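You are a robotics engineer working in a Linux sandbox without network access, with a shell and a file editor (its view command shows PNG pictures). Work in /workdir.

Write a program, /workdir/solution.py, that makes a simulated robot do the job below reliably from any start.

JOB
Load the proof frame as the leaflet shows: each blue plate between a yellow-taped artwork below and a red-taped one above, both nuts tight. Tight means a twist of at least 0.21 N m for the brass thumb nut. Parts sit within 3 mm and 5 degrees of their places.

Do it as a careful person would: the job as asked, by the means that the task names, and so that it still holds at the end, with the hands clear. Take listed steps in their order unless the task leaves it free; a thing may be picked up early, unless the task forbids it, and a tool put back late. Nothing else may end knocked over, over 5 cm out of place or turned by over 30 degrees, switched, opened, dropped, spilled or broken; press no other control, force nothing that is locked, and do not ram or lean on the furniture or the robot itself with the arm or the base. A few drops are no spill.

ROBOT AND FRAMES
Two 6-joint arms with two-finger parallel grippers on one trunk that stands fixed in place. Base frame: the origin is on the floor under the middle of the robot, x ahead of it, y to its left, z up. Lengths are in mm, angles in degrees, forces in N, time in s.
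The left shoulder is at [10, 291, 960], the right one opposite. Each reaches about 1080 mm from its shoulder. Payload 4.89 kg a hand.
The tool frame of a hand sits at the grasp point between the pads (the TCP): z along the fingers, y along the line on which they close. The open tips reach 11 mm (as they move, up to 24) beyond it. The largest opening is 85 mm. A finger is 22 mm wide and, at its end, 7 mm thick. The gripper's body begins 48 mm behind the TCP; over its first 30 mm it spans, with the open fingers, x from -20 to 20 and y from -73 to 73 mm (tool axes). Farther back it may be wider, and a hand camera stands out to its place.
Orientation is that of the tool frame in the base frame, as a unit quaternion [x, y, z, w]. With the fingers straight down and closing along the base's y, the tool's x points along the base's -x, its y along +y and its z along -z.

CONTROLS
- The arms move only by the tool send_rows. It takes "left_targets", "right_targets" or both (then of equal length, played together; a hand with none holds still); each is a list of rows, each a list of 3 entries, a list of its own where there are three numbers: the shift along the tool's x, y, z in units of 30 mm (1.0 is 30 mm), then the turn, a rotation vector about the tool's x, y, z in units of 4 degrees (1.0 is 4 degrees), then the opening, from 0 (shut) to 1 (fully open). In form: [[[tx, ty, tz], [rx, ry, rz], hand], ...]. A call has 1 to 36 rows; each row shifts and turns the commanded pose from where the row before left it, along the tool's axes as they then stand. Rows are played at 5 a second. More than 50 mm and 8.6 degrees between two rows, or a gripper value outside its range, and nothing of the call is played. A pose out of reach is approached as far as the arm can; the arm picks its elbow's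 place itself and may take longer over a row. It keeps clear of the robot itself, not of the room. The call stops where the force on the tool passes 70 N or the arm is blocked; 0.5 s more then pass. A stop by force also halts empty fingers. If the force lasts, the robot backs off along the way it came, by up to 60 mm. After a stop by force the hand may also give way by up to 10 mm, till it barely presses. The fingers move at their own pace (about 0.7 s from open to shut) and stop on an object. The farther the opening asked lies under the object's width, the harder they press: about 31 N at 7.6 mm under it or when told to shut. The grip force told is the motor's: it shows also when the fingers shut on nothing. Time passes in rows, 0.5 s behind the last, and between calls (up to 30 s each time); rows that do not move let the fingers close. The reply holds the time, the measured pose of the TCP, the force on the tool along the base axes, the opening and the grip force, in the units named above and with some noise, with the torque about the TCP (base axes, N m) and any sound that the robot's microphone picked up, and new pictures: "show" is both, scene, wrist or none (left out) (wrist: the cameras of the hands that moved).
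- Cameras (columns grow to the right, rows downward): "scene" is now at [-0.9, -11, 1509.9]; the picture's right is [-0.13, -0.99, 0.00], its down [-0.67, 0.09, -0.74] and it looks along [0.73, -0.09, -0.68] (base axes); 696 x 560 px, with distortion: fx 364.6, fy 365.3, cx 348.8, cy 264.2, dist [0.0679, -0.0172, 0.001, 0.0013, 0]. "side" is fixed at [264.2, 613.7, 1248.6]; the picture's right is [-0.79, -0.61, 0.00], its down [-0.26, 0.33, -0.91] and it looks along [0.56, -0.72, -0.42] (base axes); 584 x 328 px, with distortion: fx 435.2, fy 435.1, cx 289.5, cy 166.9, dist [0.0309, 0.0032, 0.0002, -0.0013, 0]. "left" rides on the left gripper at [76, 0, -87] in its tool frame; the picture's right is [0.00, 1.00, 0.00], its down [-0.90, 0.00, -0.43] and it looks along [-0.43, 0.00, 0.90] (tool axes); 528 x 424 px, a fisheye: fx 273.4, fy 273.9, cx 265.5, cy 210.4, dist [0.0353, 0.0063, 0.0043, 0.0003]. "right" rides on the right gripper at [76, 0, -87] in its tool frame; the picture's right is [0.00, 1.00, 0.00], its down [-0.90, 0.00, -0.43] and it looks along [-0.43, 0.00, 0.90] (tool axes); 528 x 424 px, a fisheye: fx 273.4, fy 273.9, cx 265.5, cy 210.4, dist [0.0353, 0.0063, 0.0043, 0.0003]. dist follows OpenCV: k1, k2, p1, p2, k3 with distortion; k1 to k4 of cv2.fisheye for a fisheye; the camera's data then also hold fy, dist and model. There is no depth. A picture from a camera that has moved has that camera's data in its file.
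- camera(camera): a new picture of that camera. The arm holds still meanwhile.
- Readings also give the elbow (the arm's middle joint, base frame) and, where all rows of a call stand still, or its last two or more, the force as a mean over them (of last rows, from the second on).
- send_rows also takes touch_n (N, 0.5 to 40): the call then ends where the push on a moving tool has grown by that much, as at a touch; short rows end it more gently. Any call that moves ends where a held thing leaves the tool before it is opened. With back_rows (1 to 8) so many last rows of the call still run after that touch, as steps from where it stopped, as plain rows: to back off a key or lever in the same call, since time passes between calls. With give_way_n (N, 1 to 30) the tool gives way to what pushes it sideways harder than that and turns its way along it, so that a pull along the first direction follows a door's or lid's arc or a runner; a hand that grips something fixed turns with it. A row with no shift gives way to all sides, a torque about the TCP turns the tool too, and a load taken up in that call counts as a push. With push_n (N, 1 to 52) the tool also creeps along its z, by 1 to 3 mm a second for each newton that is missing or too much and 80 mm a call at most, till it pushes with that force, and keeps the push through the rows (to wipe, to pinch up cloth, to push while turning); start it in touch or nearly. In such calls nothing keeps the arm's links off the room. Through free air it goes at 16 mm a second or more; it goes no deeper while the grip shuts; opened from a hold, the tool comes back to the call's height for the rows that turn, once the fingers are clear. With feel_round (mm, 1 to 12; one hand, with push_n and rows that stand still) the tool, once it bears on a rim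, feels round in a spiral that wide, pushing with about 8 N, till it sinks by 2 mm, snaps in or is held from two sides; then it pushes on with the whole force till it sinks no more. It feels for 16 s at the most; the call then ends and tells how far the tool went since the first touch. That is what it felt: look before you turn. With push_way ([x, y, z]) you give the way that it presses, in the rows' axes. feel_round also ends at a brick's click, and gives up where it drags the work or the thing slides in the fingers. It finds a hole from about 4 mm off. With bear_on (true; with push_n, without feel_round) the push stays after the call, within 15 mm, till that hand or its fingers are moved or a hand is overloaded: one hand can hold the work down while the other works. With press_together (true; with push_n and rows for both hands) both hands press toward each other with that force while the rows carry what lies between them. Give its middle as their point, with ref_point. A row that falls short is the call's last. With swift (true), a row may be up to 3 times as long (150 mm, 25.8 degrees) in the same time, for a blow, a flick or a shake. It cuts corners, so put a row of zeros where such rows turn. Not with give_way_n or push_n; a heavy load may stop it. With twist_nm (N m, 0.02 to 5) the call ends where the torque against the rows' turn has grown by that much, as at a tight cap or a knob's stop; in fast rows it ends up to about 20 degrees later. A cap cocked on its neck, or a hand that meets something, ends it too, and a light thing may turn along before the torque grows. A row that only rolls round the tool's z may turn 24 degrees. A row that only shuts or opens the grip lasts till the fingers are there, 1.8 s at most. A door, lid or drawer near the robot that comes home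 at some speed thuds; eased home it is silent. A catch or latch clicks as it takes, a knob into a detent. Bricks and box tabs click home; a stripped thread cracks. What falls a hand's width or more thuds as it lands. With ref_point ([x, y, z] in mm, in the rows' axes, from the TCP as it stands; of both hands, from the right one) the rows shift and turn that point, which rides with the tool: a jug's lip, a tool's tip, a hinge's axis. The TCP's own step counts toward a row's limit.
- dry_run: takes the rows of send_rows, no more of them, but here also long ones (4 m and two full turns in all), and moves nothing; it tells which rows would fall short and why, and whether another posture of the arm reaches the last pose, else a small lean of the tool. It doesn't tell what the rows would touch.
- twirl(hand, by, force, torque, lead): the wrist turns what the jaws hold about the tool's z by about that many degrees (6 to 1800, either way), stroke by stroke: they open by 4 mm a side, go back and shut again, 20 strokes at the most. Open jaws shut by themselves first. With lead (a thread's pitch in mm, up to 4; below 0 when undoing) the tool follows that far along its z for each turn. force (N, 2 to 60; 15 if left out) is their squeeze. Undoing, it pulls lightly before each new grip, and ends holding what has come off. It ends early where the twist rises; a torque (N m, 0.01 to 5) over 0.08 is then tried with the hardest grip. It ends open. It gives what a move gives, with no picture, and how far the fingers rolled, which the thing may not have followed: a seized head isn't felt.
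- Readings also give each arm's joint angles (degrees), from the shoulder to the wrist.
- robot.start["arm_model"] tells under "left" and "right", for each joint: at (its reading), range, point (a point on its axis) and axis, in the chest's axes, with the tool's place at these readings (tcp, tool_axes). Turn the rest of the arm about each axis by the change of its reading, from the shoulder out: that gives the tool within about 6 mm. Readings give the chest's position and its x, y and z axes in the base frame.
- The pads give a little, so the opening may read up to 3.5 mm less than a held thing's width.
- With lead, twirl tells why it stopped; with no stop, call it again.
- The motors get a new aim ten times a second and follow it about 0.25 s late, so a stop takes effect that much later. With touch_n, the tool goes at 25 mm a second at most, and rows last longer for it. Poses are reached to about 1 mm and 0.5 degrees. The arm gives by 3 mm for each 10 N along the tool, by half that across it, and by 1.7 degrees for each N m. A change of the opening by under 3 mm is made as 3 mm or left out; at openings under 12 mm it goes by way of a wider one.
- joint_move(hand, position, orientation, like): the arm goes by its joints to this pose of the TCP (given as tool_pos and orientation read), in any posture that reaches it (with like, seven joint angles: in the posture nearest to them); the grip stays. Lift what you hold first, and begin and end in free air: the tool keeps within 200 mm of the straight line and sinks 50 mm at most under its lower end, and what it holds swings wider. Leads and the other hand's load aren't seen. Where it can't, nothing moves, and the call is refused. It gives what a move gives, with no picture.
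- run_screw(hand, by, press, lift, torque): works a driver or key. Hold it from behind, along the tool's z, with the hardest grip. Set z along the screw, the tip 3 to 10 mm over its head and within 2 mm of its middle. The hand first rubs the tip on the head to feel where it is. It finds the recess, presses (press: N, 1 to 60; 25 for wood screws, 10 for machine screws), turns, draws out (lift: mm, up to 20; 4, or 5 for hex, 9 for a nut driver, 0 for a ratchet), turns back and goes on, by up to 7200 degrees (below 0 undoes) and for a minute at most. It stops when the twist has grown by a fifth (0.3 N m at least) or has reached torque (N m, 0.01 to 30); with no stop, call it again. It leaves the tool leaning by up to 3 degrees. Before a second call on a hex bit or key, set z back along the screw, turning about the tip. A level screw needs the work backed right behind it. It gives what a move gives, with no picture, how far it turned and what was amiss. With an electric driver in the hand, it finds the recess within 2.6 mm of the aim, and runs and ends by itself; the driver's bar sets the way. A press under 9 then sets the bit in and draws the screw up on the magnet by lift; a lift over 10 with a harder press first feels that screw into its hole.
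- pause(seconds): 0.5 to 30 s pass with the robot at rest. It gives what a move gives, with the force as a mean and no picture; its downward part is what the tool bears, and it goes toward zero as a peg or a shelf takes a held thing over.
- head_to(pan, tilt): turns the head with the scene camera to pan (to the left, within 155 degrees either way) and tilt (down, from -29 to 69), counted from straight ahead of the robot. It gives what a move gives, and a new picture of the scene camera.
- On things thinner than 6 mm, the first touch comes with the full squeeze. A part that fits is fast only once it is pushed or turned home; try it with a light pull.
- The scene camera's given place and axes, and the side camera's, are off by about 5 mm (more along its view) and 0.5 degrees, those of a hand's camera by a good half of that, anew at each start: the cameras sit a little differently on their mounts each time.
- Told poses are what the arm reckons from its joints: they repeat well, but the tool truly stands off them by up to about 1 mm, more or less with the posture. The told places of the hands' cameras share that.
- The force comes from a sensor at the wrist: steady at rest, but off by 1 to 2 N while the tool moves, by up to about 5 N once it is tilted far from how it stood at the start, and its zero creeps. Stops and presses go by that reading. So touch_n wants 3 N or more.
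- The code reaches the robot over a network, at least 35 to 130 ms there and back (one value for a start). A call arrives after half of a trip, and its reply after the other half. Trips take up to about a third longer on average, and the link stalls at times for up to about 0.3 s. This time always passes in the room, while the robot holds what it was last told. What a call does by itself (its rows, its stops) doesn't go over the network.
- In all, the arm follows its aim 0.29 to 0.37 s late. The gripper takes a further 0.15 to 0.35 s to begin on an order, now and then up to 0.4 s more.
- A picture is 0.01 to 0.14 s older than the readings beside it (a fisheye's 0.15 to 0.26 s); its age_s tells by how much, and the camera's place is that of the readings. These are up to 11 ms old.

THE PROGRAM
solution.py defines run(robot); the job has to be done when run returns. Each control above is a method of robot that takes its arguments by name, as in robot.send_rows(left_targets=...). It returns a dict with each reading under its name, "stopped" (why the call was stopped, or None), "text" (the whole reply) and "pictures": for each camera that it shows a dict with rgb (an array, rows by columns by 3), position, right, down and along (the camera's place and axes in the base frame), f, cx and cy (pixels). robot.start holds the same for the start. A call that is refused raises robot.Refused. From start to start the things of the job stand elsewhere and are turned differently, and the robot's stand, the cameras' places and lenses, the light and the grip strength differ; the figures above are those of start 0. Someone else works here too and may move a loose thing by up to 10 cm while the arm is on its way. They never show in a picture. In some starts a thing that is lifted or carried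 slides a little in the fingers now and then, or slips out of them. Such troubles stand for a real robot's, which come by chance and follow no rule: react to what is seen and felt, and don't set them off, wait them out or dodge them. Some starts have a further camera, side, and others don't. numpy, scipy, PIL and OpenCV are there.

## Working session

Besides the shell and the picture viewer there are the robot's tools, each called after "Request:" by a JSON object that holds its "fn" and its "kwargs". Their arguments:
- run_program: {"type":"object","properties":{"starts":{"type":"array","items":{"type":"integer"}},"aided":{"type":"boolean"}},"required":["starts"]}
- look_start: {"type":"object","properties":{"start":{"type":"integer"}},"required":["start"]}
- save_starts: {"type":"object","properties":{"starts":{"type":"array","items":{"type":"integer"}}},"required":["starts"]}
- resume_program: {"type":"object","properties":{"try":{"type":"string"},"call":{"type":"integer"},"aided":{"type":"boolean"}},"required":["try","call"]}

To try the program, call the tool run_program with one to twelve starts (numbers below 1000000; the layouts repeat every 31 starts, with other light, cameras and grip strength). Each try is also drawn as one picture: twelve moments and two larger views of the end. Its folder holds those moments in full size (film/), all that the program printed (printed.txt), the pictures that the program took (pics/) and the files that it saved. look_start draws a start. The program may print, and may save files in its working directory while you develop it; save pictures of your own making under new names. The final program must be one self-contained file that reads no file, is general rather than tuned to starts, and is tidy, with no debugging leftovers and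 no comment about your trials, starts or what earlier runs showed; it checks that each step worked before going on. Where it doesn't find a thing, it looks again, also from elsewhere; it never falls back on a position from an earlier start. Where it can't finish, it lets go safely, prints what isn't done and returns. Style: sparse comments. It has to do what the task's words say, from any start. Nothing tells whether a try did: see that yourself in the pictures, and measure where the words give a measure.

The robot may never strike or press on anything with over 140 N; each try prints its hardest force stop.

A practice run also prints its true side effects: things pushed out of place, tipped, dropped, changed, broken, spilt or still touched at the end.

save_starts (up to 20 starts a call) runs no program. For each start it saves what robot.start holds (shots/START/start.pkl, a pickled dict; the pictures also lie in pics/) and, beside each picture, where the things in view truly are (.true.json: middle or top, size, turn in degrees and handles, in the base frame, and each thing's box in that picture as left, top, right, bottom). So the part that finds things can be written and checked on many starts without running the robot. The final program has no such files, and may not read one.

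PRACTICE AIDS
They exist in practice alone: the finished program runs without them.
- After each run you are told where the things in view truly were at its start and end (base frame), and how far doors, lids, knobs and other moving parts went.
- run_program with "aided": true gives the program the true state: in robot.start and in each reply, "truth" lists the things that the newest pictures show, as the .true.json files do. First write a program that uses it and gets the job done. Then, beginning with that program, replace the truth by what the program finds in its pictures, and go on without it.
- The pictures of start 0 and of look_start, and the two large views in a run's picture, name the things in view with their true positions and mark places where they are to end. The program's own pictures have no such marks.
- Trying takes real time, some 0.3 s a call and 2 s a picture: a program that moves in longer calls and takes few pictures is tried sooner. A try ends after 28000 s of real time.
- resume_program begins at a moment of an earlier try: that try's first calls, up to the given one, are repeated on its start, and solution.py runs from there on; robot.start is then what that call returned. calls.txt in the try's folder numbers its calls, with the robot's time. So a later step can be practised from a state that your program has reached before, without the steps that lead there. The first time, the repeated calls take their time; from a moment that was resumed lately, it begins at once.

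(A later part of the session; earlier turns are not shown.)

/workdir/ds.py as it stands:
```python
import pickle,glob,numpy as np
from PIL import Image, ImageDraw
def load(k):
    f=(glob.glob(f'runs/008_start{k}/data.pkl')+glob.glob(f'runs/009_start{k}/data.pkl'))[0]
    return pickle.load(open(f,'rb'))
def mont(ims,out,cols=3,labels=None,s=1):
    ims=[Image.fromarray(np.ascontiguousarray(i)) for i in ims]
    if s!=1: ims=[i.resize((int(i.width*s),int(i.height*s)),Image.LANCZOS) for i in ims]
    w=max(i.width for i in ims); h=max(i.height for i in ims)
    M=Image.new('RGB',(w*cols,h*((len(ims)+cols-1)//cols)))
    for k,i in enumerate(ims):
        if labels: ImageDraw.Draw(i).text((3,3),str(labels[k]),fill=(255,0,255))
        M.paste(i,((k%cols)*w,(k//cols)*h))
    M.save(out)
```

```bash
cd /workdir && cat src/g_job.py
```

```text
# ---------------------------------------------------------------- the job

# The parts' seats on the base, in the order of the leaflet.
SEATS = {'meter': [flat(0, 0, FLOOR)],
         'pin': [flat(x, HOLE_Y, DECK - 16) for x in PIN_HOLES],
         'yellow': [flat(x, 0, DECK) for x in PEDESTALS],
         'blue': [flat(x, 0, DECK + 3) for x in PEDESTALS],
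         'red': [flat(x, 0, DECK + 4) for x in PEDESTALS],
         'lid': [flat(0, 0, DECK + 7)],
         'nut': [flat(x, 0, STUD_TOP - 8.5) for x in STUDS]}
# How high above its seat a part may be let go, being well into its holes.
ENGAGED = {'meter': 4, 'pin': 8, 'yellow': 9, 'blue': 9, 'red': 8.5, 'lid': 6, 'nut': 4}
NUT_HOME = DECK + 15.5
PROOF_TWIST, LAST_TWIST = .24, .35
PATIENCE = 20


class Job(Bench):

    def best_grasp(self, thing, goals, exact, hands=HANDS, holding=False):
        """The cheapest way to take a thing and set it down at one of the goals, or None."""
        kind, here = thing.kind, self.relief(thing)
        there = self.relief(thing, *LAYERS) if exact and kind in LAYERS else here
        goals, extra = np.array([T for T, _ in goals]), np.array([cost for _, cost in goals])
        best = Grasp(np.inf, *[None] * 5)
        for hand in hands:
            if holding:
                tools, holds, openings, costs = [self.arm.T], self.arm.hold[None], [None], np.zeros(1)
            else:
                tools, holds, openings, costs = grasps(thing, self.arm.level, self.front)
                costs = costs + strain(hand, tools, self.wall) + 6 * (hand != self.arm.hand)
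            if exact and kind in LAYERS:
                costs = np.where(np.abs(holds[:, 2, 1]) < .1, costs, np.inf)
            costs[(holds[:, :3, 2] @ goals[:, 2, :3].T).min(1) > -np.cos(np.radians(MOST_LEAN))] = np.inf
            for i in np.argsort(costs):
                width = grip_width(kind, holds[i])
                if costs[i] + extra.min() >= best.cost:
                    break
                cost = costs[i] + (0 if holding else here.crowding(tools[i], openings[i], width))
                if cost >= best.cost:
                    continue
                ends = goals @ (holds[i] if exact or kind in ROUND else levelled(holds[i]))
                totals = cost + extra + strain(hand, ends, self.wall - 6 * holding, 4 - 4 * holding)
                if not exact:
                    totals[(ends[:, 2] @ extremes(width).T).min(1) < self.arm.level - .6 - 2 * holding] = np.inf
                for j in np.argsort(totals):
                    if totals[j] >= best.cost:
                        break
                    total = totals[j] + there.crowding(raised(ends[j], 2 * holding), width + 10, width)
                    if total < best.cost:
                        best = Grasp(total, hand, tools[i], holds[i], openings[i], goals[j])
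        return best if best.hand else None

    def to_seat(self, thing, seat, **options):
        if thing.kind in ROUND and tilt_of(thing.T) > 1:
            return None
        yaws = range(0, 360, 15) if thing.kind in ROUND else (0,)
        return self.best_grasp(thing, [(self.base.T @ seat @ flat(0, 0, 0, yaw), 0) for yaw in yaws], True, **options)

    def resting_places(self, thing, tilt):
        """Free poses for a thing. Round parts rest on the bench with their axis at this tilt."""
        kind, level = thing.kind, self.arm.level
        racks = [rack.T for rack in self.fixtures if rack.kind == 'rack']
        if kind in LAYERS:
            spots = [T @ flat(x, 0, RAIL_TOP, yaw) for T in racks for x in range(-105, 106, 15) for yaw in (-90, 90)]
        elif kind == 'lid':
            spots = [stand.T @ flat(0, y, RAIL_TOP, yaw) for stand in self.fixtures if stand.kind == 'stand'
                     for y in (0, -14) for yaw in (0, 180)]
            spots += [T @ flat(x, 0, RAIL_TOP, yaw) for T in racks if T[1, 3] > self.base.T[1, 3]
                      for x in (-110, -90, -65) for yaw in (-90, 90)]
        else:
            height = SIZE[kind][1 if tilt == 90 else 2] / 2
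            axes = [turn([0, 0, yaw])[:, 0] for yaw in (90, 135, -135, -90)] if tilt == 90 else [UP * (1 - tilt / 90)]
            spots = [round_pose(kind, (self.base.T[0, 3] + x, self.base.T[1, 3] + y, level + height), axis)
                     for x in (-145, -115, -85) for y in range(-180, 241, 30) for axis in axes]
        relief = self.relief(thing)
        return [T for T in spots if relief.bears(Thing(kind, T))]

    def to_rest(self, thing, seat, rising=False, **options):
        """A way to a free spot from which the thing gets on with a fresh grip.

        A tumbled round part rises by a quarter turn if it can."""
        tilt = 90 * round(tilt_of(thing.T) / 90)
        # Which end of a pin is its point shows only once it lies flat.
        sure = thing.kind != 'pin' or abs(tilt_of(thing.T) - tilt) < 1
        for new_tilt in sorted({max(tilt - 90 * sure, 0), *[tilt] * (not rising)}):
            spots = self.resting_places(thing, new_tilt)
            yaws = (0,) if thing.kind not in ROUND else (0, 180) if new_tilt == 90 else range(0, 360, 45)
            for _ in range(8):
                goals = [(T @ flat(0, 0, 0, yaw), .05 * (apart(T, self.base.T @ seat) + apart(T, thing.T)))
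                         for T in spots for yaw in yaws]
                grasp = goals and self.best_grasp(thing, goals, False, **options)
                if not grasp:
                    break
                was, thing.T = thing.T, grasp.goal
                onward = self.to_rest(thing, seat, rising=True) if new_tilt else self.to_seat(thing, seat)
                thing.T = was
                if onward:
                    return grasp
                axis = 2 if thing.kind in ROUND else 0
                spots = [T for T in spots if apart(T, grasp.goal) > 40 or T[:3, axis] @ grasp.goal[:3, axis] < .9]
        return None

    def cost_to_take(self, thing, relief):
        tools, _, openings, costs = grasps(thing, self.arm.level, self.front)
        costs = costs + np.minimum(*(strain(hand, tools, self.wall + 4, 6) for hand in HANDS))
        for i in np.argsort(costs)[:np.isfinite(costs).sum()]:
            crowding = relief.crowding(tools[i], openings[i], SIZE[thing.kind][1])
            if np.isfinite(crowding):
                return costs[i] + 2 * crowding
        return np.inf

    def to_push(self, point, way, relief):
        for hand, tools in itertools.product(self.hands(), pushing_tools(point, way)):
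            if (np.isfinite(strain(hand, tools, self.wall)).all()
                    and all(np.isfinite(relief.crowding(tool, 0, 0)) for tool in tools[::2])):
                return Push(hand, tools, way[-1])
        return None

    def to_slide(self, thing):
        """The first of the pushes that bring a sheet to where it can be taken, or None.

        The thin plate has to overhang the bench's edge for that."""
        level, relief = self.arm.level, self.relief(thing)
        obstacles = np.vstack([P[::7] for other in self.things() if other is not thing and other.T[2, 3] < level + 3
                               for P in top_points(other)])
        obstacles = np.unique((obstacles[:, :2] / 2).round(), axis=0) * 2
        obstacles = np.c_[obstacles, np.full(len(obstacles), level)]
        low = max(self.front + 22, self.holder.T[0, 3] - 60), self.wall - 150
        high = self.holder.T[0, 3] + 360, self.wall + 690
        order, visited = itertools.count(), set()
        queue = [(0, 0, 0, None, None, [flat(*thing.T[:2, 3], level, yaw_of(thing.T))])]
        best, least = None, np.inf
        while queue and queue[0][0] < least and len(visited) < 600:
            _, _, cost, first, point, way = heapq.heappop(queue)
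            T = way[-1]
            cell = *(T[:2, 3] // 8), yaw_of(T) % 180 // 8
            if point is not None:
                push = cell not in visited and self.to_push(point, way, relief)
                if not push:
                    continue
                first = first or push
                total = cost + self.cost_to_take(Thing(thing.kind, T), relief)
                if total < least:
                    best, least = first, total
            visited.add(cell)
            for point, way in slides(T, obstacles):
                T, onward = way[-1], cost + 30 + 1.5 * len(way)
                if (T[:2, 3] > low).all() and (T[:2, 3] < high).all():
                    left = 1.5 * (T[0, 3] - low[0]) + 60 * abs(T[1, 0]) if thing.kind == 'blue' else 20
                    heapq.heappush(queue, (onward + left, next(order), onward, first, point, way))
        return best

    def plan(self, thing, seat):
        """A grasp for the thing, a push if it has to be slid first, or None."""
        slidable = thing.kind in LAYERS and underside(thing) < self.arm.level + 4
        shallow = slidable and tilt_of(thing.T) < 3
        first, second = (self.to_rest, self.to_seat) if shallow else (self.to_seat, self.to_rest)
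        grasp = first(thing, seat) or second(thing, seat)
        if grasp or not slidable:
            return grasp
        if thing.kind == 'blue' and np.isinf(self.front):
            self.find_front()
            return self.plan(thing, seat)
        return self.to_slide(thing)

    def inspect(self, thing, plan):
        """Measures a thing from close by, with the hand that is to take it."""
        self.use(plan.hand if plan else self.nearest_hand(thing.T[:3, 3]))
        kind = thing.kind
        if self.in_holder(thing):
            self.check_holder(self.close_view(thing, plan))
            return
        tumbled = kind == 'pin' or kind in ROUND and tilt_of(thing.T) > 1
        if not (not tumbled and self.look_square(thing, plan) or kind in ROUND and self.look_round(thing)):
            self.loose.remove(thing)
            raise Trouble(f'the {NAME[kind]} is not where it was')

    def close_view(self, thing, plan):
        if not isinstance(plan, Grasp):
            return self.look_from(thing.T[:3, 3] + (-20, 0, 130), most_lean=30)
        self.travel(raised(plan.tool, 65), plan.opening)
        return self.arm.look()

    def look_square(self, thing, plan):
        """Measures a part that lies the right way up. False if it is not there."""
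        kind = thing.kind
        if kind == 'lid':
            views = [self.look_from(apply(thing.T, (x, 0, 0)) + (-25, 0, 115), most_lean=30) for x in (-110, 110)]
            self.check_base(views)
        else:
            views = [self.close_view(thing, plan)]
        least = .8 if kind in ROUND else .6
        T, share = refit(views, kind, thing.T)
        if share < least:
            for T, _ in find(views[0], kind, thing.T[2, 3], thing.T[:2, 3], 30, least=.5)[:1]:
                T, share = refit(views, kind, T)
        if share >= least:
            thing.T = facing_its_holes(views, T) if kind == 'lid' else T
        return share >= least

    def touch_bench(self, T):
        """Sets the fingertips down on the bench, which they should meet at the tool pose T."""
        if self.arm.feel(raised(T, 4), 5, 4) or not self.arm.feel(raised(T, -5), 3, 1):
            raise Trouble('the bench is not felt where it should be')

    def push(self, thing, push):
        arm = self.use(push.hand)
        self.travel(raised(push.tools[0], CLEAR_LIFT), 0)
        self.touch_bench(push.tools[0])
        glide = (arm.T - push.tools[0])[2, 3] - .5
        way = [raised(T, glide) for T in push.tools]
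        arm.play(arm.path(way, 7.5, 5.) + way[-1:], touch_n=12)
        thing.T = push.goal
        self.follow(raised(arm.aim, CLEAR_LIFT))

    def pinch_off_bench(self, grasp, width):
        """Closes the jaws with their tips gliding on the bench."""
        arm = self.arm

        def growth(opening):
            return tip_length(max(opening, width)) - tip_length(grasp.opening)

        self.touch_bench(nudge(grasp.tool, [0, 0, growth(width), 0, 0, 0]))
        openings = np.repeat(np.arange(grasp.opening, width - 4, -3.2), 3)
        arm.play([nudge(raised(arm.aim, .5), [0, 0, -growth(opening), 0, 0, 0]) for opening in openings], openings)

    def approach(self, thing, seat):
        """Looks at a thing, and slides it if need be, till there is a grasp for it."""
        looked_with = None
        for _ in range(25):
            plan = self.plan(thing, seat)
            if looked_with and not plan:
                break
            if plan and plan.hand == looked_with:
                if isinstance(plan, Grasp):
                    return plan
                self.push(thing, plan)
            self.inspect(thing, plan)
            looked_with = self.arm.hand
        raise Trouble(f'there is no way to take the {NAME[thing.kind]}')

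    def take(self, thing, seat):
        """Grips a thing and lifts it."""
        grasp = self.approach(thing, seat)
        arm, width = self.use(grasp.hand), grip_width(thing.kind, grasp.hold)
        self.travel(raised(grasp.tool, CLEAR_LIFT), grasp.opening)
        if apply(grasp.tool, gripper_points(round(width)))[:, 2].min() < arm.level + 1.5 and grasp.tool[0, 3] > self.front:
            self.pinch_off_bench(grasp, width)
        elif arm.feel(grasp.tool, 5, 4):
            raise Trouble(f'something is in the way at the {NAME[thing.kind]}')
        arm.grip(0, 5)
        self.loose.remove(thing)
        if not arm.grips(width):
            raise Trouble(f'the grip missed the {NAME[thing.kind]}')
        # The jaws centre the thing; along them it stays where it was.
        slip = (inverse(grasp.tool) @ arm.T)[:3, 3] * [1, 0, 1]
        arm.held, arm.hold = thing, grasp.hold @ pose(slip)
        self.follow(raised(arm.aim, 15), touch_n=12)
        self.follow(raised(arm.aim, 15), rest=2)
        self.check_hold()

    def check_hold(self):
        """Measures how the held thing lies in the fingers. Returns the picture."""
        arm, kind = self.arm, self.arm.held.kind
        if not arm.keeps_hold():
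            raise Trouble(f'the {NAME[kind]} slipped out')
        view = arm.look()
        if kind in LAYERS:
            T, share = max((refit([view], kind, arm.carried(), reaches) for reaches in ((8, 4, 2), (30, 16, 8, 4, 2))),
                           key=lambda f: f[1])
            if share > .55:
                arm.hold = inverse(T) @ arm.T
        return view

    def release(self):
        arm = self.arm
        thing, thing.T = arm.held, arm.carried()
        arm.grip(arm.opening + 10, 5)
        arm.held = None
        self.loose.append(thing)
        self.follow(raised(arm.aim, 65), rest=2)

    def set_aside(self, seat):
        arm = self.arm
        grasp = self.to_rest(arm.held, seat, hands=[arm.hand], holding=True)
        if not grasp:
            raise Trouble(f'there is no room for the {NAME[arm.held.kind]}')
        tool = grasp.goal @ (arm.hold if arm.held.kind in ROUND else levelled(arm.hold))
        self.travel(raised(tool, CLEAR_LIFT))
        arm.feel(raised(tool, -10), 4, 2)
        thing = arm.held
        self.release()
        thing.T = pose((*thing.T[:2, 3], grasp.goal[2, 3]), grasp.goal[:3, :3])

    def insert(self, seat, grasp):
        """Lowers the held thing into its seat. False if it does not go in."""
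        arm, kind = self.arm, self.arm.held.kind
        seat = inverse(self.base.T) @ grasp.goal

        def goal():
            return self.base.T @ seat @ arm.hold

        def height():
            return (arm.T - goal())[2, 3]

        self.travel(raised(goal(), CLEAR_LIFT))
        for spiral in (3.5, 6, 10):
            if not self.check_base([self.check_hold()]):
                self.find_base()
                self.travel(raised(goal(), CLEAR_LIFT))
            if not self.to_seat(arm.held, seat, hands=[arm.hand], holding=True):
                return False
            self.follow(raised(goal(), 29), rest=2)
            arm.feel(raised(goal(), -3), 4.5, 2)
            if height() > (ENGAGED[kind] if kind in LAYERS else 2):
                arm.press(9, feel_round=spiral)
            if height() < ENGAGED[kind] and arm.keeps_hold():
                return True
            self.follow(raised(arm.aim, CLEAR_LIFT - height()))
            self.follow(raised(goal(), CLEAR_LIFT), rest=2)
        return False

    def lies_right(self, thing, seat):
        """Whether a part that has just been let go is seen in its seat."""
        T = self.base.T @ seat
        if thing.kind == 'pin':
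            return is_filled(self.arm.look(), raised(T, 16))
        if thing.kind == 'lid':
            view = self.look_from(T[:3, 3] + (-50, 0, 155))
            T, share = fit([view], T, OUTLINE['lid'], (0, 1, 2, 4, 5))
        else:
            T, share = refit([self.arm.look()], thing.kind, T)
        error = inverse(self.base.T @ seat) @ T
        if share > .5:
            thing.T = T
        ends = apply(error, [(x * SIZE[thing.kind][0], 0, 0) for x in (-.43, .43)])
        return share > .5 and norm(error[:2, 3]) < 2.5 and ends[:, 2].max() < 5.5

    def open_seats(self, kind):
        filled = [seat for other, seat in self.seated if other == kind]
        return [seat for seat in SEATS[kind] if all(apart(seat, other) > 1 for other in filled)]

    def bring(self, kind):
        """Brings one part to its seat, or a step nearer to it."""
        seats = self.open_seats(kind)
        if len(self.known(kind)) < len(seats):
            self.sweep(kind)
        end = max if self.arm.hand == 'left' else min
        strays = [thing for thing in self.known(kind) if not self.in_holder(thing)]
        thing = end(strays or self.known(kind), key=lambda thing: thing.T[1, 3])
        seat = end(seats, key=lambda seat: (self.base.T @ seat)[1, 3])
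        self.last_seen = thing.T[:3, 3]
        self.take(thing, seat)
        grasp = self.to_seat(thing, seat, hands=[self.arm.hand], holding=True)
        if not (grasp and self.insert(seat, grasp)):
            self.set_aside(seat)
            return
        self.release()
        if not self.lies_right(thing, seat):
            raise Trouble(f'the {NAME[kind]} is not in its seat')
        self.loose.remove(thing)
        self.seated.append((kind, seat))

    def recover(self):
        """Frees the hand after a trouble and looks round afresh."""
        arm = self.arm
        if arm.keeps_hold():
            self.set_aside(self.open_seats(arm.held.kind)[0])
        else:
            if arm.held:
                self.last_seen = arm.T[:3, 3]
            arm.held = None
            if arm.asked < arm.opening - 2 or arm.opening < 5:
                arm.grip(arm.opening + 10, 5)
        self.scan(self.look_from(np.r_[self.last_seen[:2] + (-40, 0), arm.level + 210], most_lean=10), self.stage)

    def attempt(self, step, *arguments):
        """Runs a step. After a trouble it puts things in order for the next attempt, and returns False."""
        for action in (functools.partial(step, *arguments), self.recover):
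            try:
                action()
                return action != self.recover
            except (Trouble, self.robot.Refused) as trouble:
                print(f'Trying again: {trouble}')
        return False

    def load(self):
        for self.stage in SEATS:
            self.last_seen = self.base.T[:3, 3] - (100, 0, 0)
            patience = len(SEATS[self.stage]) + PATIENCE
            while self.open_seats(self.stage):
                if patience <= 0:
                    raise Trouble(f'a {NAME[self.stage]} would not go into its seat')
                patience -= 1 if self.attempt(self.bring, self.stage) else 2
        for _ in range(PATIENCE // 2):
            for seat in self.slack_nuts()[:1]:
                self.attempt(self.tighten, seat)

    def slack_nuts(self):
        slack = [seat for seat in SEATS['nut'] if all(apart(seat, other) > 1 for other in self.tight)]
        return sorted(slack, key=lambda seat: apart(self.base.T @ seat, self.arm.T))

    def left_to_do(self):
        parts = [f'{len(self.open_seats(kind))} x {NAME[kind]}' for kind in SEATS if self.open_seats(kind)]
        return parts + [f'tightening {len(self.slack_nuts())} x thumb nut'] * bool(self.slack_nuts())

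    def nut_home(self, seat):
        return self.base.T @ flat(*seat[:2, 3], NUT_HOME)

    def over_nut(self, seat):
        """The hand, and its most upright pose, for turning a nut that is home."""
        p = apply(self.nut_home(seat), (0, 0, 4.5 + tip_length(SIZE['nut'][1])))
        for lean in range(12):
            for hand in self.hands():
                back = (SHOULDER[hand] - p)[:2]
                T = nudge(hand_pose(p - 18 * UP, 0, lean * back / norm(back)), [0, 0, -18, 0, 0, 0])
                if spare_reach(hand, T, 20) > 3:
                    return hand, T
        raise Trouble('a stud is out of reach')

    def nut_gap(self, seat):
        """How far a nut is seen to stand above its home."""
        self.travel(raised(self.over_nut(seat)[1], 50), 44)
        view = self.arm.look()
        self.check_base([view])
        T, share = fit([view], raised(self.nut_home(seat), 4), OUTLINE['nut'], (2,))
        if share < .25:
            raise Trouble('a thumb nut is not seen on its stud')
        return np.clip((T - self.nut_home(seat))[2, 3], 0, 8)

    def tighten(self, seat):
        """Runs a nut down and proves its twist."""
        arm = self.use(self.over_nut(seat)[0])
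        gap = self.nut_gap(seat)
        home = self.over_nut(seat)[1]
        self.follow(raised(home, gap + 20), rest=1)
        if arm.feel(raised(home, gap), 5, 4):
            raise Trouble('something is in the way at a thumb nut')
        for _ in range(6):
            arm.command('twirl', hand=arm.hand, by=1080, lead=1.25, torque=.2)
            arm.asked = arm.opening
            T = raised(home, max((arm.T - home)[2, 3], 0))
            if (arm.stopped or (T - home)[2, 3] < 1) and self.wrench(T, PROOF_TWIST):
                self.wrench(T, LAST_TWIST)
                break
        else:
            raise Trouble('a thumb nut does not get tight')
        if self.nut_gap(seat) > 3:
            raise Trouble('a thumb nut has stuck above the lid')
        self.tight.append(seat)

    def wrench(self, T, twist):
        """Turns a nut slowly with the hardest grip. True if it bore the twist."""
        arm = self.arm
        arm.move(nudge(T, [0, 0, 0, 0, 0, -20]), rest=1)
        unloaded = arm.moment
        arm.grip(0, 6)
        if not arm.grips(SIZE['nut'][1]):
            raise Trouble('a thumb nut is not on its stud')
        twist += np.clip((arm.moment - unloaded) @ T[:3, 2], -.1, .1)
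        slipped = arm.play([nudge(arm.aim, [0, 0, 0, 0, 0, 2 * k]) for k in range(1, 36)], twist_nm=float(twist))
        arm.grip(44, 5)
        return not slipped

    def clear(self):
        """Lets go of whatever is held and takes the hands away."""
        arm = self.arm
        with contextlib.suppress(Trouble, self.robot.Refused):
            if arm.held:
                self.set_aside(self.open_seats(arm.held.kind)[0])
        with contextlib.suppress(Trouble, self.robot.Refused):
            if arm.held:
                arm.feel(raised(arm.aim, arm.level - 5 - arm.lowest(arm.aim)))
                self.release()
            self.travel(PARKED[arm.hand], 85)


def run(robot):
    job = Job(robot)
    try:
        job.survey()
        job.load()
    except (Trouble, robot.Refused) as trouble:
        print(f'Stopped: {trouble}')
    job.clear()
    to_do = job.left_to_do()
    print('Not done: ' + ', '.join(to_do) if to_do else 'The frame is loaded and both nuts are tight.')
```

```bash
cd /workdir && cat dbg.py inject.py res.py lg.sh rv.py ed.py tmp/last.py tmp/cfg.py; ls runs | tail -30
```

```text
import time as _time, traceback as _tb, pickle as _pk
np.set_printoptions(precision=1, suppress=True, linewidth=200)
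_LOG = []
_N = {'calls': 0, 'pics': 0, 'clock': 0}
def log(*a):
    line = f"[{_N['calls']} p{_N['pics']} {_N['clock']:.0f}s] " + ' '.join(str(x) for x in a)
    open('log.txt', 'a').write(line + '\n')
def _p(T): return f"{T[:3,3]} y{yaw_of(T):.1f} t{tilt_of(T):.1f}"
def _t(T):
    y, l = yaw_and_lean(T); return f"{T[:3,3]} y{y:.0f} l{l}"
class _Robot:
    def __init__(s, r): s.r = r; s.start = r.start; s.Refused = r.Refused
    def __getattr__(s, name):
        def call(**kw):
            rep = getattr(s.r, name)(**kw); _N['calls'] += 1; _N['clock'] = rep.get('clock', _N['clock'])
            _N['pics'] += len(rep.get('pictures') or {})
            if rep.get('pictures'): _N['truth'] = rep.get('truth')
            opts = {k: v for k, v in kw.items() if 'targets' not in k and k != 'push_way'}
            if rep.get('stopped') or name == 'twirl':
                h = kw.get('hand') or ('left' if 'left_targets' in kw else 'right')
                log('   ', name, opts, rep[h + '_tool_pos'], 'F', rep[h + '_force'], 'op', rep[h + '_opening'], str(rep.get('stopped'))[:110], rep.get('fingers rolled', ''))
            extra = [l for l in rep.get('text', '').split('\n') if any(w in l.lower() for w in ('sound', 'heard', 'thud', 'short', 'reach'))]
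            if extra: log('    TEXT', extra)
            return rep
        return call
def _wrap(cls, name, after=None, before=None):
    f = getattr(cls, name)
    def g(self, *a, **k):
        if before: log(before(self, *a, **k))
        r = f(self, *a, **k)
        if after:
            s = after(self, r, *a, **k)
            if s: log(s)
        return r
    setattr(cls, name, g)
_refit = refit
_QUIET = [0]
def refit(views, kind, T, reaches=(8, 4, 2)):
    r = _refit(views, kind, T, reaches)
    if not _QUIET[0]:
        d = inverse(T) @ r[0]; log('  refit', kind, _p(r[0]), 'd', d[:3, 3], turn_vector(d[:3, :3]), round(r[1], 2))
    return r
_find = find
def find(view, kind, *a, **k):
    _QUIET[0] += 1; r = _find(view, kind, *a, **k); _QUIET[0] -= 1
    if r and (_N['calls'] > 45 or kind in ('base', 'lid', 'holder')): log('  find', kind, [f'{_p(T)} s{s:.2f}' for T, s in r])
    return r
_wrap(Bench, 'calibrate', lambda s, r: f'calibrated {s.arm.hand} {s.arm.mount[:3,3]} base {_p(s.base.T)}')
_wrap(Bench, 'survey', lambda s, r: 'survey ' + '; '.join(f'{t.kind} {_p(t.T)}' for t in s.fixtures + s.loose if t.kind != 'pin'))
_wrap(Bench, 'check_base', lambda s, r, *v: f'  base {r} {_p(s.base.T)}')
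_wrap(Bench, 'sweep', None, lambda s, *a: f'SWEEP {a}')
_wrap(Job, 'plan', lambda s, g, t, seat: 'NO PLAN' if not g else f'PUSH {t.kind} {_p(t.T)} -> {g.hand} {_t(g.tools[0])} goal {_p(g.goal)}' if isinstance(g, Push) else f'plan {t.kind} {_p(t.T)} -> {g.hand} c{g.cost:.0f} {_t(g.tool)} o{g.opening:.0f} hold{g.hold[:3,3]} goal {_p(g.goal)} end {_t(g.goal @ g.hold)}')
_wrap(Bench, 'look_round', lambda s, r, t: f'  look_round {t.kind} {r} {middle_of(t)} axis {t.T[:3,2]*10}')
_wrap(Bench, 'count_pins', lambda s, r: f'  count_pins {len(s.known("pin"))}')
_locate = locate
def locate(*a):
    r = _locate(*a); log('  locate', a[1], _p(r[0]), round(r[1], 2)); return r
_likeliest = likeliest
def likeliest(*a):
    r = _likeliest(*a); log('  likeliest', a[1], [(g[0].round().tolist(), g[1].round(1).tolist()) for g in r]); return r
_wrap(Job, 'take', lambda s, r, t, seat: f'  took {t.kind} op {s.arm.opening} hold {s.arm.hold[:3,3]}')
_wrap(Job, 'set_aside', None, lambda s, *a: 'SET ASIDE')
_wrap(Job, 'recover', None, lambda s, *a: 'RECOVER')
def _ins(s, r, seat, g):
    if not s.arm.held: return
    e = inverse(g.goal) @ s.arm.carried(); return f'  insert {r} err {e[:3,3]} {turn_vector(e[:3,:3])}'
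_wrap(Job, 'insert', _ins)
_wrap(Job, 'lies_right', lambda s, r, t, seat: f'  lies_right {t.kind} {r} {(inverse(s.base.T @ seat) @ t.T)[:3,3]}')
_wrap(Job, 'wrench', lambda s, r, T, tw: f'  wrench {tw} {r} z {s.arm.T[2,3]:.1f}')
_wrap(Job, 'nut_gap', lambda s, r, seat: f'  nut gap {r:.1f}')
def _lk(s, v):
    with open('views.pkl', 'ab') as f: _pk.dump((_N['pics'], s.hand, s.T, s.mount, s.opening, s.held and s.held.kind, s.hold), f)
_wrap(Arm, 'look', _lk)
def _save(s, step, *a):
    th = lambda t: (t.kind, t.T)
    st = dict(call=_N['calls'], hand=s.arm.hand, arms={h: (a.mount, a.level, a.asked) for h, a in s.arms.items()}, base=s.base.T, fixtures=[th(t) for t in s.fixtures],
              loose=[th(t) for t in s.loose], seated=s.seated, tight=s.tight, wall=s.wall, front=s.front, looks=[(h, v.tool) for h, v in s.lookouts])
    with open('states.pkl', 'ab') as f: _pk.dump(st, f)
    return f'== {step.__name__} {a[0] if isinstance(a[0], str) else a[0][:3, 3]}'
_wrap(Job, 'attempt', None, _save)
def _restore(robot, folder, call):
    with open(f'/workdir/{folder}/states.pkl', 'rb') as f:
        st = _pk.load(f)
        while st['call'] != call: st = _pk.load(f)
    robot.start['pictures'] = {h: robot.r.camera(camera=h)['pictures'][h] for h in HANDS}
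    j = Job(robot); _N['calls'] = call + 2; _N['pics'] = 2
    for h, a in j.arms.items(): a.mount, a.level, a.asked = st['arms'][h]
    j.arm = j.arms[st['hand']]; j.base = Thing('base', st['base'])
    j.fixtures, j.loose = ([Thing(*t) for t in st[k]] for k in ('fixtures', 'loose'))
    j.holder = [t for t in j.fixtures if t.kind == 'holder'][0]
    j.seated, j.tight, j.wall, j.front = st['seated'], st['tight'], st['wall'], st['front']
    import types
    j.lookouts = [(h, types.SimpleNamespace(tool=T)) for h, T in st.get('looks', [])]
    j.last_seen = j.base.T[:3, 3]
    return j
_T = Trouble.__init__
def _ti(self, *a): log('TROUBLE', *a); _T(self, *a)
Trouble.__init__ = _ti
_run = run
def run(robot):
    t0 = _time.time()
    try: _run(_Robot(robot))
    except Exception: log(_tb.format_exc()); raise
    finally: log('end', round(_time.time() - t0), 'cpu', round(_time.process_time()))

# test harness: lets held things fall
_rng = None; _TAKES = collections.Counter(); _ARMED = [None]
_take0 = Job.take
def _take(self, thing, seat):
    global _rng
    if _rng is None: _rng = np.random.default_rng(int(self.base.T[0, 3] * 10 + self.base.T[1, 3]) + _SEED)
    key = thing.kind, len(self.open_seats(thing.kind)); _ARMED[0] = None
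    drop = _TAKES[key] == 0 and _rng.random() < _CHANCE.get(thing.kind, 0)
    _TAKES[key] += 1
    _take0(self, thing, seat)
    if drop: _ARMED[0] = 'lift' if _rng.random() < .15 else 'carry'
Job.take = _take
_move0 = Arm.move
def _move(self, *goals, step=40., rest=0, **options):
    if _ARMED[0] and self.held:
        way = self.path(goals, step); far = apart(way[-1], self.aim) > 40
        if far or _ARMED[0] == 'lift':
            k = int(_rng.uniform(0, len(way) - .5)) if _ARMED[0] == 'carry' else 0
            _ARMED[0] = None; way = (way + [way[-1]] * 4)[:k + 4]; asked = self.asked
            self.play(way, [asked] * k + [min(85, self.opening + 20)] * 4); self.grip(0, 5)
            log('INJECTED DROP', self.held.kind, self.T[:3, 3])
            raise Trouble('dropped')
    return _move0(self, *goals, step=step, rest=rest, **options)
Arm.move = _move
if _KINDS:
    for _k in list(SEATS):
        if _k not in _KINDS: SEATS[_k] = []
    Job.slack_nuts = lambda s: []
"""python res.py runs/X call [script.py]: builds a solution that goes on from a saved state; script defines go(job)"""
import sys, subprocess
body = open(sys.argv[3]).read() if len(sys.argv) > 3 else 'def go(job):\n    job.load()\n'
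open('tmp/res_tail.py', 'w').write('\n' + body + f"""
def _run(robot):
    job = _restore(robot, {sys.argv[1]!r}, {int(sys.argv[2])})
    try: go(job)
    except Trouble as t: print('Stopped', t)
    job.clear(); print(job.left_to_do())
""")
subprocess.run([sys.executable, 'build.py', 'solution.py', 'dbg.py', 'tmp/res_tail.py'])
#!/bin/bash
# lg.sh run from to [pattern]: compact log
awk -v a=$2 -v b=$3 '{c=substr($1,2)+0} c>=a && c<=b' runs/$1/log.txt | grep -E "${4:-.}" | grep -v "  base True" | sed -E 's/ +/ /g; s/ [0-9]+s\]/]/; s/stopped in row ([0-9]+) \([a-z ]+\): /r\1 /; s/the force on the tool changed by as much as was asked.*/touch/; s/; the commanded.*//; s/send_rows //; s/-0\.([] ])/0\1/g; s/\.0([] ,])/\1/g; s/([0-9])\.([] ])/\1\2/g' | cut -c1-${W:-175}
"""load views of a run: V=views('runs/016_start0'); V[p] -> View"""
import glob,json,pickle,numpy as np
from PIL import Image
from lib import *
class Views:
    def __init__(s,run):
        s.files=[f for f in sorted(glob.glob(run+'/pics/*.png')) if '/000_' not in f]; s.meta={}
        with open(run+'/views.pkl','rb') as f:
            while True:
                try: m=pickle.load(f); s.meta[m[0]]=m
                except EOFError: break
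        s.files=s.files[len(s.files)-max(s.meta):] if len(s.files)>max(s.meta) else s.files
    def rgb(s,p): return np.array(Image.open(s.files[p-1]).convert('RGB'))
    def __getitem__(s,p):
        d=json.load(open(s.files[p-1][:-3]+'json')); d['rgb']=s.rgb(p)
        if p not in s.meta: return View(d)
        m=s.meta[p]; return View(d,m[2],m[3],m[4])
if __name__=='__main__':
    import sys,ds
    V=Views(sys.argv[1]); ps=[int(a) for a in sys.argv[2:]]
    ds.mont([V.rgb(p) for p in ps],'tmp/m.png',min(3,len(ps)),ps,s=1 if len(ps)<=4 else .8)
def sub(path, old, new, count=1):
    s = open(path).read()
    assert s.count(old) >= 1, (path, old)
    open(path, 'w').write(s.replace(old, new, count))
def between(path, a, b, new):
    s = open(path).read()
    i = s.index(a); j = s.index(b, i) if b else len(s)
    open(path, 'w').write(s[:i] + new + s[j:])
A, B, C, D, E, F, G = ('src/' + n + '.py' for n in ('a_geom', 'b_view', 'c_parts', 'd_arm', 'e_plan', 'f_bench', 'g_job'))
import sys; sys.path.insert(0,'.')
from rv import *
import ds,re
ims=[];lab=[]
for a in sys.argv[1:]:
    run,p=a.split(':'); V=Views('runs/'+run); ims.append(V.rgb(int(p))); lab.append(a)
ds.mont(ims,'tmp/m.png',min(3,len(ims)),lab,s=1 if len(ims)<=6 else .8)

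_SEED = 2; _CHANCE = {'yellow': .8, 'blue': .8, 'red': .8, 'lid': 1}; _KINDS = ('meter', 'pin', 'yellow', 'blue', 'red', 'lid')
022_start4
022_start7
022_start9
023_start9
024_start1
024_start10
024_start11
024_start5
024_start8
024_start9
025_start5
026_start5
027_start9
028_start9
029_start11
030_start1
031_start8
032_start10
033_start1
033_start10
033_start11
033_start8
034_start0
034_start12
034_start13
034_start14
034_start15
034_start2
034_start4
034_start6
```

```bash
cd /workdir && for d in runs/0{1[6-9],2[0-4],3[3-4]}_*; do [ -f $d/log.txt ] && echo "$d: $(grep -h 'TROUBLE' $d/log.txt | grep -v dropped | sed -E 's/\[([0-9]+) .*TROUBLE/\1/' | cut -c1-60 | head -6 | tr '\n' ';')"; done | cut -c1-330
```

```text
runs/016_start0: 
runs/016_start1: 44 something is in the way at the light meter;194 the blue plate is not where it was;300 the frame is not where it was;325 the frame is not where it was;350 the frame is not where it was;375 the frame is not where it was;
runs/017_start2: 
runs/017_start3: 210 the grip missed the red-taped artwork;224 the grip missed the red-taped artwork;238 the grip missed the red-taped artwork;252 the grip missed the red-taped artwork;266 the grip missed the red-taped artwork;280 the grip missed the red-taped artwork;
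runs/017_start4: 177 the blue plate is not where it was;181 the blue plate is not where it was;213 the grip missed the red-taped artwork;227 the grip missed the red-taped artwork;241 the grip missed the red-taped artwork;255 the grip missed the red-taped artwork;
runs/017_start6: 162 the grip missed the blue plate;175 the right arm stopped in row 1 (right hand): the held th;
runs/018_start3: 
runs/019_start3: 
runs/020_start3: 
runs/021_start3: 
runs/022_start11: 133 the right arm stopped in row 7 (right hand): the held th;155 the yellow-taped artwork is not in its seat;159 the yellow-taped artwork is not where it was;177 a yellow-taped artwork is nowhere in sight;195 a yellow-taped artwork is nowhere in sight;213 a yellow-taped artwork is nowhere in sight;
runs/022_start15: 
runs/022_start3: 43 the grip missed the light meter;280 the right arm stopped in row 3 (right hand): the held th;
runs/022_start4: 
runs/022_start7: 215 the grip missed the red-taped artwork;
runs/022_start9: 258 there is no way to take the lid;260 there is no way to take the lid;262 there is no way to take the lid;264 there is no way to take the lid;266 there is no way to take the lid;268 there is no way to take the lid;
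runs/023_start9: 50 the right arm stopped in row 3 (right hand): the force on;
runs/024_start1: 
runs/024_start10: 280 the right arm stopped in row 1 (right hand): the held th;311 the grip missed the thumb nut;
runs/024_start11: 193 the right arm stopped in row 9 (right hand): the held th;
runs/024_start5: 373 a thumb nut does not get tight;396 the thumb nut is not on its stud;407 the thumb nut is not on its stud;418 the thumb nut is not on its stud;429 the thumb nut is not on its stud;440 the thumb nut is not on its stud;
runs/024_start8: 303 the grip missed the thumb nut;
runs/024_start9: 280 the right arm stopped in row 4 (right hand): the held th;
runs/033_start1: 422 a register pin would not go into its seat;
runs/033_start10: 42 something is in the way at the light meter;
runs/033_start11: 43 the grip missed the light meter;234 the register pin is not where it was;285 the grip missed the register pin;337 the grip missed the register pin;389 the grip missed the register pin;441 the grip missed the register pin;
runs/033_start8: 43 the grip missed the light meter;
runs/034_start0: 
runs/034_start12: 48 the right arm stopped in row 20 (right hand): the held th;145 the right arm stopped in row 5 (right hand): the held th;253 the left arm stopped in row 7 (left hand): the held thin;384 there is no way to take the yellow-taped artwork;388 there is no way to take the yellow-taped artwork;392 there is no way to 
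runs/034_start13: 190 there is no room for the yellow-taped artwork;190 there is no room for the yellow-taped artwork;206 the right arm stopped in row 1 (right hand): the force o;206 there is no room for the yellow-taped artwork;439 the yellow-taped artwork is not in its seat;446 something is in the way at the yellow-taped artwo
runs/034_start14: 368 the lid is not where it was;380 the lid is not where it was;400 the lid is not where it was;412 the lid is not where it was;424 the lid is not where it was;443 a lid is nowhere in sight;
runs/034_start15: 405 the lid is not where it was;419 the lid is not where it was;433 the lid is not where it was;447 the lid is not where it was;461 the lid is not where it was;475 the lid is not where it was;
runs/034_start2: 257 a red-taped artwork is nowhere in sight;276 a red-taped artwork is nowhere in sight;288 there is no way to take the red-taped artwork;292 there is no way to take the red-taped artwork;296 there is no way to take the red-taped artwork;300 there is no way to take the red-taped artwork;
runs/034_start4: 158 a yellow-taped artwork is nowhere in sight;177 a yellow-taped artwork is nowhere in sight;196 a yellow-taped artwork is nowhere in sight;215 a yellow-taped artwork is nowhere in sight;234 a yellow-taped artwork is nowhere in sight;253 a yellow-taped artwork is nowhere in sight;
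runs/034_start6: 43 the grip missed the light meter;371 the lid is not where it was;381 the lid is not where it was;391 the lid is not where it was;401 the lid is not where it was;411 the lid is not where it was;
```

```bash
cd /workdir && python tmp/last.py 034_start2:59 034_start4:39 034_start12:91 034_start13:40 034_start6:80 034_start14:81 034_start15:84 034_start15:85 034_start6:81
```

```text
(no output)
```

View /workdir/tmp/m.png

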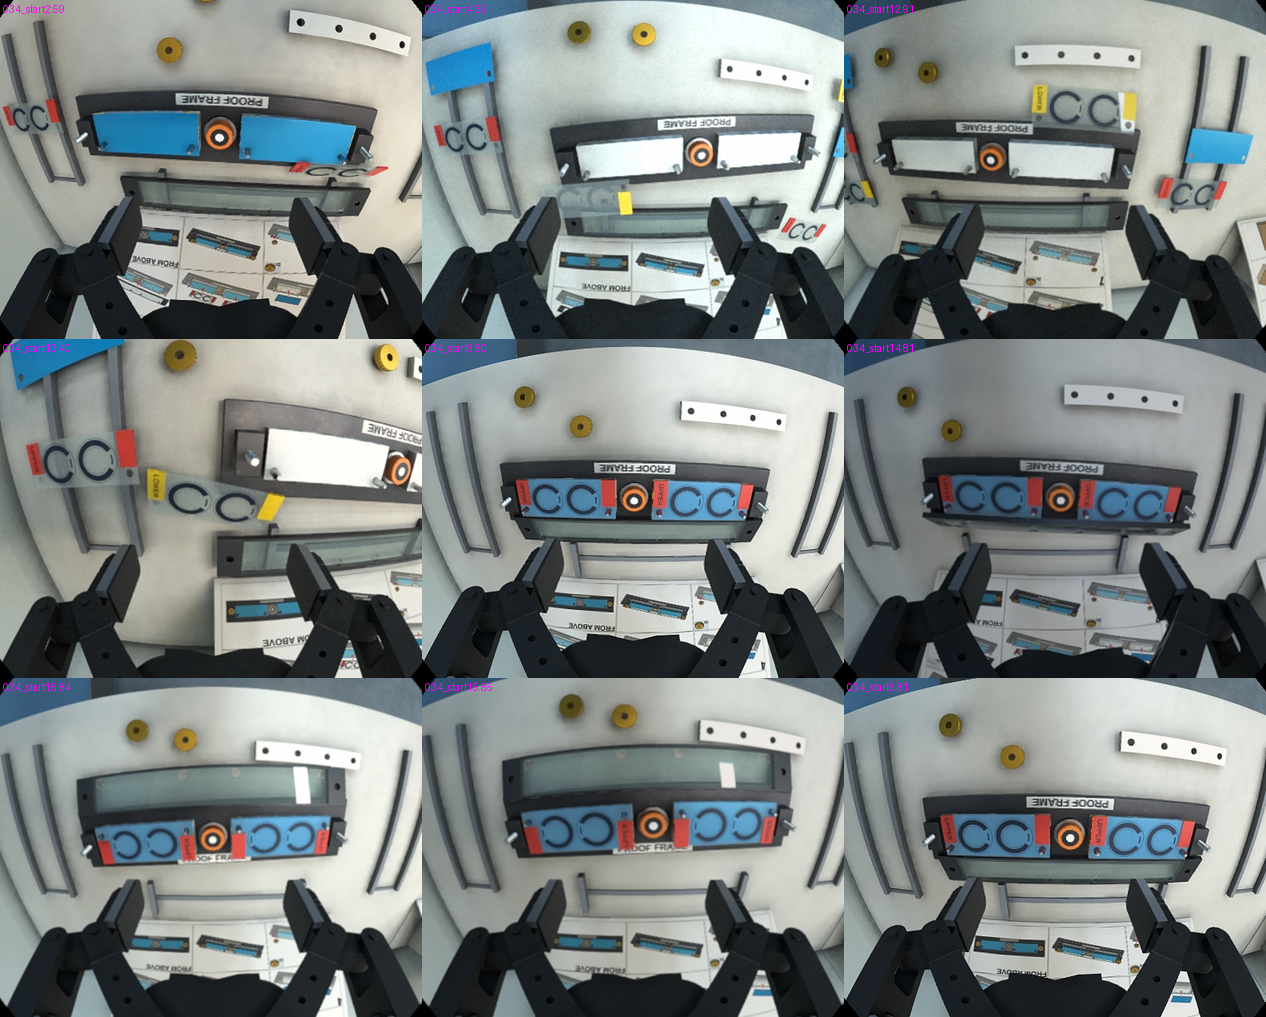

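```bash
cd /workdir && ls runs/034_start2 runs/034_start2/film | head -40; ls runs/034_start2/pics | tail -4; cat t_plan.py | head -60; cat ds.py | head -40
```

```text
runs/034_start2:
calls.txt
film
film.png
log.txt
pics
printed.txt
solution.py
states.pkl
views.pkl

runs/034_start2/film:
00_0s.png
01_22s.png
02_60s.png
03_94s.png
04_123s.png
05_156s.png
06_208s.png
07_265s.png
08_328s.png
09_409s.png
10_542s.png
11_649s.png
361_left.json
361_left.png
363_left.json
363_left.png
from dv import *
import time,types
KEY={'yellow':'yellow','red':'red-t','blue':'blue','nut':'nut','meter':'meter','lid':'lid'}
def world(k,tr=None):
    from fake import Fake
    j=Job(Fake(0)); tr=tr or alltruth(k)
    b=[t for t in tr if 'base' in t['name']][0]; lid=[t for t in tr if 'lid' in t['name']][0]['centre']
    j.base=Thing('base',flat(*b['centre'][:2],740,b['yaw'])); j.holder=Thing('holder',flat(lid[0]-240,lid[1]+110,740,90))
    st=flat(*lid[:2],740,-90); j.wall=lid[1]-265
    j.fixtures=[j.holder,Thing('stand',st),Thing('leaflet',st@LEAFLET_BEHIND_STAND)]+[Thing('rack',flat(lid[0]-135,lid[1]+335*s,740)) for s in (-1,1)]
    j.loose=[Thing('pin',j.holder.T@pose((x,0,0))) for x in SOCKETS]
    for kind,key in KEY.items():
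        for t in tr:
            if key in t['name']:
                c=np.array(t['centre'],float); T=flat(*c,t['yaw']); tilt=t.get('tilt',0)
                if tilt>15: T=T@pose(R=turn([-tilt,0,0]))
                elif tilt>3:
                    ry=lid[1]+335*np.sign(c[1]-lid[1]); T=T@pose(R=turn([0,tilt*np.sign(ry-c[1]),0]))
                T=T@pose((0,0,-SIZE[kind][2]/2))
                if tilt<=3: T[2,3]=754 if T[2,3]>748 else 740
                j.loose.append(Thing(kind,T))
    return j
def desc(g,thing):
    y,l=yaw_and_lean(g.tool); y2,l2=yaw_and_lean(g.goal@g.hold)
    return f"{g.hand[0].upper()}{g.cost:.0f}[y{y:.0f} l{l[0]:.0f},{l[1]:.0f} x{g.hold[0,3]:.0f} o{g.opening:.0f}]"
def sim(j,verbose=True):
    out=[];bad=0
    for kind in SEATS:
        seats=list(SEATS[kind]); o=[]
        for _ in range(14):
            if not seats: break
            end=max if j.arm.hand=='left' else min
            thing=end(j.known(kind),key=lambda t:t.T[1,3]); seat=end(seats,key=lambda s:(j.base.T@s)[1,3])
            g=j.plan(thing,seat)
            if not g: o.append(f'FAIL{thing.T[:3,3].round()}'); j.loose.remove(thing); seats=[s for s in seats if s is not seat]; continue
            if isinstance(g,Push): o.append(f'PUSH{g.hand[0]}[{thing.T[:2,3].round()} {yaw_of(thing.T):.0f}->{g.goal[:2,3].round()} {yaw_of(g.goal):.0f}]'); thing.T=g.goal
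            elif apart(g.goal,j.base.T@seat)<1: j.loose.remove(thing); j.seated.append((kind,seat)); seats=[s for s in seats if s is not seat]; o.append(desc(g,thing) if g.cost>50 else g.hand[0].upper())
            else: o.append('relay'+desc(g,thing)+f'->{g.goal[:2,3].round()}'); thing.T=g.goal
            j.arm=j.arms[g.hand]
        out.append(kind+' '+' '.join(o))
    return ' | '.join(out)
if __name__=='__main__':
    for k in map(int,sys.argv[1:]):
        t0=time.time(); j=world(abs(k)%100); j.base.T=j.base.T@flat(0,0,0,180*(k>=100)); print(k,sim(j),round(time.time()-t0))
import pickle,glob,numpy as np
from PIL import Image, ImageDraw
def load(k):
    f=(glob.glob(f'runs/008_start{k}/data.pkl')+glob.glob(f'runs/009_start{k}/data.pkl'))[0]
    return pickle.load(open(f,'rb'))
def mont(ims,out,cols=3,labels=None,s=1):
    ims=[Image.fromarray(np.ascontiguousarray(i)) for i in ims]
    if s!=1: ims=[i.resize((int(i.width*s),int(i.height*s)),Image.LANCZOS) for i in ims]
    w=max(i.width for i in ims); h=max(i.height for i in ims)
    M=Image.new('RGB',(w*cols,h*((len(ims)+cols-1)//cols)))
    for k,i in enumerate(ims):
        if labels: ImageDraw.Draw(i).text((3,3),str(labels[k]),fill=(255,0,255))
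        M.paste(i,((k%cols)*w,(k//cols)*h))
    M.save(out)
```

```bash
cd /workdir && ./lg.sh 034_start2 230 290 'find|refit|plan|PLAN|DROP|TROUBLE' | head -24; echo; ./lg.sh 034_start13 130 215 'find|refit|plan|PLAN|DROP|TROUBLE|took|ASIDE' | tail -22
```

```text
[233 p57] refit red [924.2 215.9 784.9] y-87.7 t0.1 d [0.1 0.3 0.1] [-0.2 0.2 -0.2] 1.0
[233 p57] refit red [924.2 215.9 784.9] y-87.7 t0.1 d [0.1 0.3 0.1] [-0.2 0.2 -0.2] 1.0
[236 p57] INJECTED DROP red [834.3 -39.3 834.7]
[236 p57] TROUBLE dropped
[240 p58] find nut ['[ 735.4 -200.1 740.2] y0 t0 s1.00', '[ 668.6 -157.7 740.2] y0 t0 s1.00']
[240 p58] refit nut [ 668.6 -157.7 740.2] y0 t0 d [-0.1 -0.3 0 ] [0 0 0] 1.0
[240 p58] refit nut [ 735.4 -200.1 740.2] y0 t0 d [0.8 0.5 0 ] [0 0 0] 1.0
[242 p59] find nut ['[ 735.5 -199.9 740.2] y0 t0 s0.86']
[242 p59] refit nut [ 735.6 -199.9 740.2] y0 t0 d [0.1 0.3 0 ] [0 0 0] 0.86
[242 p59] find red ['[ 809.6 -458 752.4] y-90.5 t0.4 s0.93']
[242 p59] refit red [ 809.7 -458.1 752.4] y-90.5 t0.4 d [ 1.5 -0.1 -0.8] [-0.3 -0.3 -0.3] 0.93
[244 p60] find nut ['[ 735.6 -199.2 740.2] y0 t0 s1.00', '[ 668.9 -156.9 740.2] y0 t0 s1.00']
[244 p60] refit nut [ 668.9 -156.9 740.2] y0 t0 d [0.3 0.8 0 ] [0 0 0] 1.0
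[244 p60] refit nut [ 735.6 -199.2 740.2] y0 t0 d [0.1 0.7 0 ] [0 0 0] 1.0
[246 p61] find nut ['[ 668.4 -157.6 740.2] y0 t0 s1.00']
[246 p61] refit nut [ 735.3 -200 740.2] y0 t0 d [-0.3 -0.9 0 ] [0 0 0] 1.0
[246 p61] refit nut [ 668.4 -157.6 740.2] y0 t0 d [-0.5 -0.8 0 ] [0 0 0] 1.0
[251 p63] find nut ['[ 735.3 -200.8 741 ] y0 t0 s1.00', '[ 668.4 -158.6 741 ] y0 t0 s0.86']
[251 p63] refit nut [ 735.3 -200.8 741 ] y0 t0 d [-0.3 -1.7 0 ] [0 0 0] 1.0
[251 p63] refit nut [ 668.4 -158.6 741 ] y0 t0 d [ 0.1 -0.9 0 ] [0 0 0] 0.88
[251 p63] find red ['[ 810.1 -459 752.1] y-90.3 t0.4 s0.90']
[253 p64] find nut ['[ 668.1 -158.2 741 ] y0 t0 s0.88']
[253 p64] refit nut [ 735 -200.9 741 ] y0 t0 d [-0.2 -0.1 0 ] [0 0 0] 0.0
[253 p64] refit nut [ 668.1 -158.2 741 ] y0 t0 d [-0.3 0.3 0 ] [0 0 0] 0.88

[203 p49] refit yellow [ 817.4 -233.9 809.5] y-92.5 t25 d [0.5 0.3 0.3] [ 0.9 -0.2 -0.3] 0.96
[203 p49] refit yellow [ 817.4 -233.9 809.5] y-92.5 t25 d [0.5 0.3 0.3] [ 0.9 -0.2 -0.3] 0.96
[203 p49] took yellow op 53.1 hold [-12.3 1.4 5.9]
[203 p49] SET ASIDE
[206 p49] TROUBLE the right arm r1 touch
[206 p49] SET ASIDE
[206 p49] TROUBLE there is no room for the yellow-taped artwork
[209 p50] find nut ['[ 701.7 -163.6 739.4] y0 t0 s1.00', '[ 727 -380.2 739.4] y0 t0 s1.00']
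[209 p50] refit nut [ 701.7 -163.6 739.4] y0 t0 d [ 0.6 -0.3 0 ] [0 0 0] 1.0
[209 p50] refit nut [ 727 -380.2 739.4] y0 t0 d [ 1.1 -0.5 0 ] [0 0 0] 1.0
[209 p50] refit red [882.8 165.2 760.3] y-84.4 t17.2 d [ -1.5 -10.3 7.5] [-16.2 -6 3.3] 0.0
[211 p51] find nut ['[ 726.4 -380.7 739.4] y0 t0 s1.00']
[211 p51] refit nut [ 701.2 -163.8 739.4] y0 t0 d [-0.5 -0.1 0 ] [0 0 0] 0.0
[211 p51] refit nut [ 726.4 -380.7 739.4] y0 t0 d [-0.6 -0.5 0 ] [0 0 0] 1.0
[211 p51] find yellow ['[ 769.5 -573.2 745.2] y-87.4 t7.8 s0.93']
[211 p51] find blue ['[ 692.1 -506 751.1] y-81.2 t0.7 s1.00']
[211 p51] refit blue [ 692.1 -506 751.1] y-81.2 t0.7 d [ 0.1 0.4 -0.3] [ 0.1 0 0.1] 1.0
[211 p51] find red ['[ 823.3 -497.4 753 ] y-88.9 t0.3 s0.99']
[211 p51] refit red [ 823.2 -497.4 753.1] y-88.9 t0.3 d [-0.6 1.7 0.4] [-0.1 0.2 0.6] 0.99
[211 p51] plan yellow [ 769.5 -573.2 745.2] y-87.4 t7.8 -> right c108 [ 768.6 -582.5 763.1] y91 l[-5.2 44.8] o70 hold[ 6.8 -1.1 19 ] goal [ 819.4 -233 768.4] y-92.3 t0 end [ 8
[213 p52] refit yellow [ 768.4 -572.1 748 ] y-87.4 t7.9 d [-1.5 -0.9 2.6] [ 0 0.1 -0.1] 1.0
[213 p52] plan yellow [ 768.4 -572.1 748 ] y-87.4 t7.9 -> right c97 [ 768.8 -581.5 764.4] y93 l[-2 45] o70 hold[ 7.1 0.2 17.5] goal [ 819.4 -233 768.4] y-92.3 t0 end [ 819.3 -
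```

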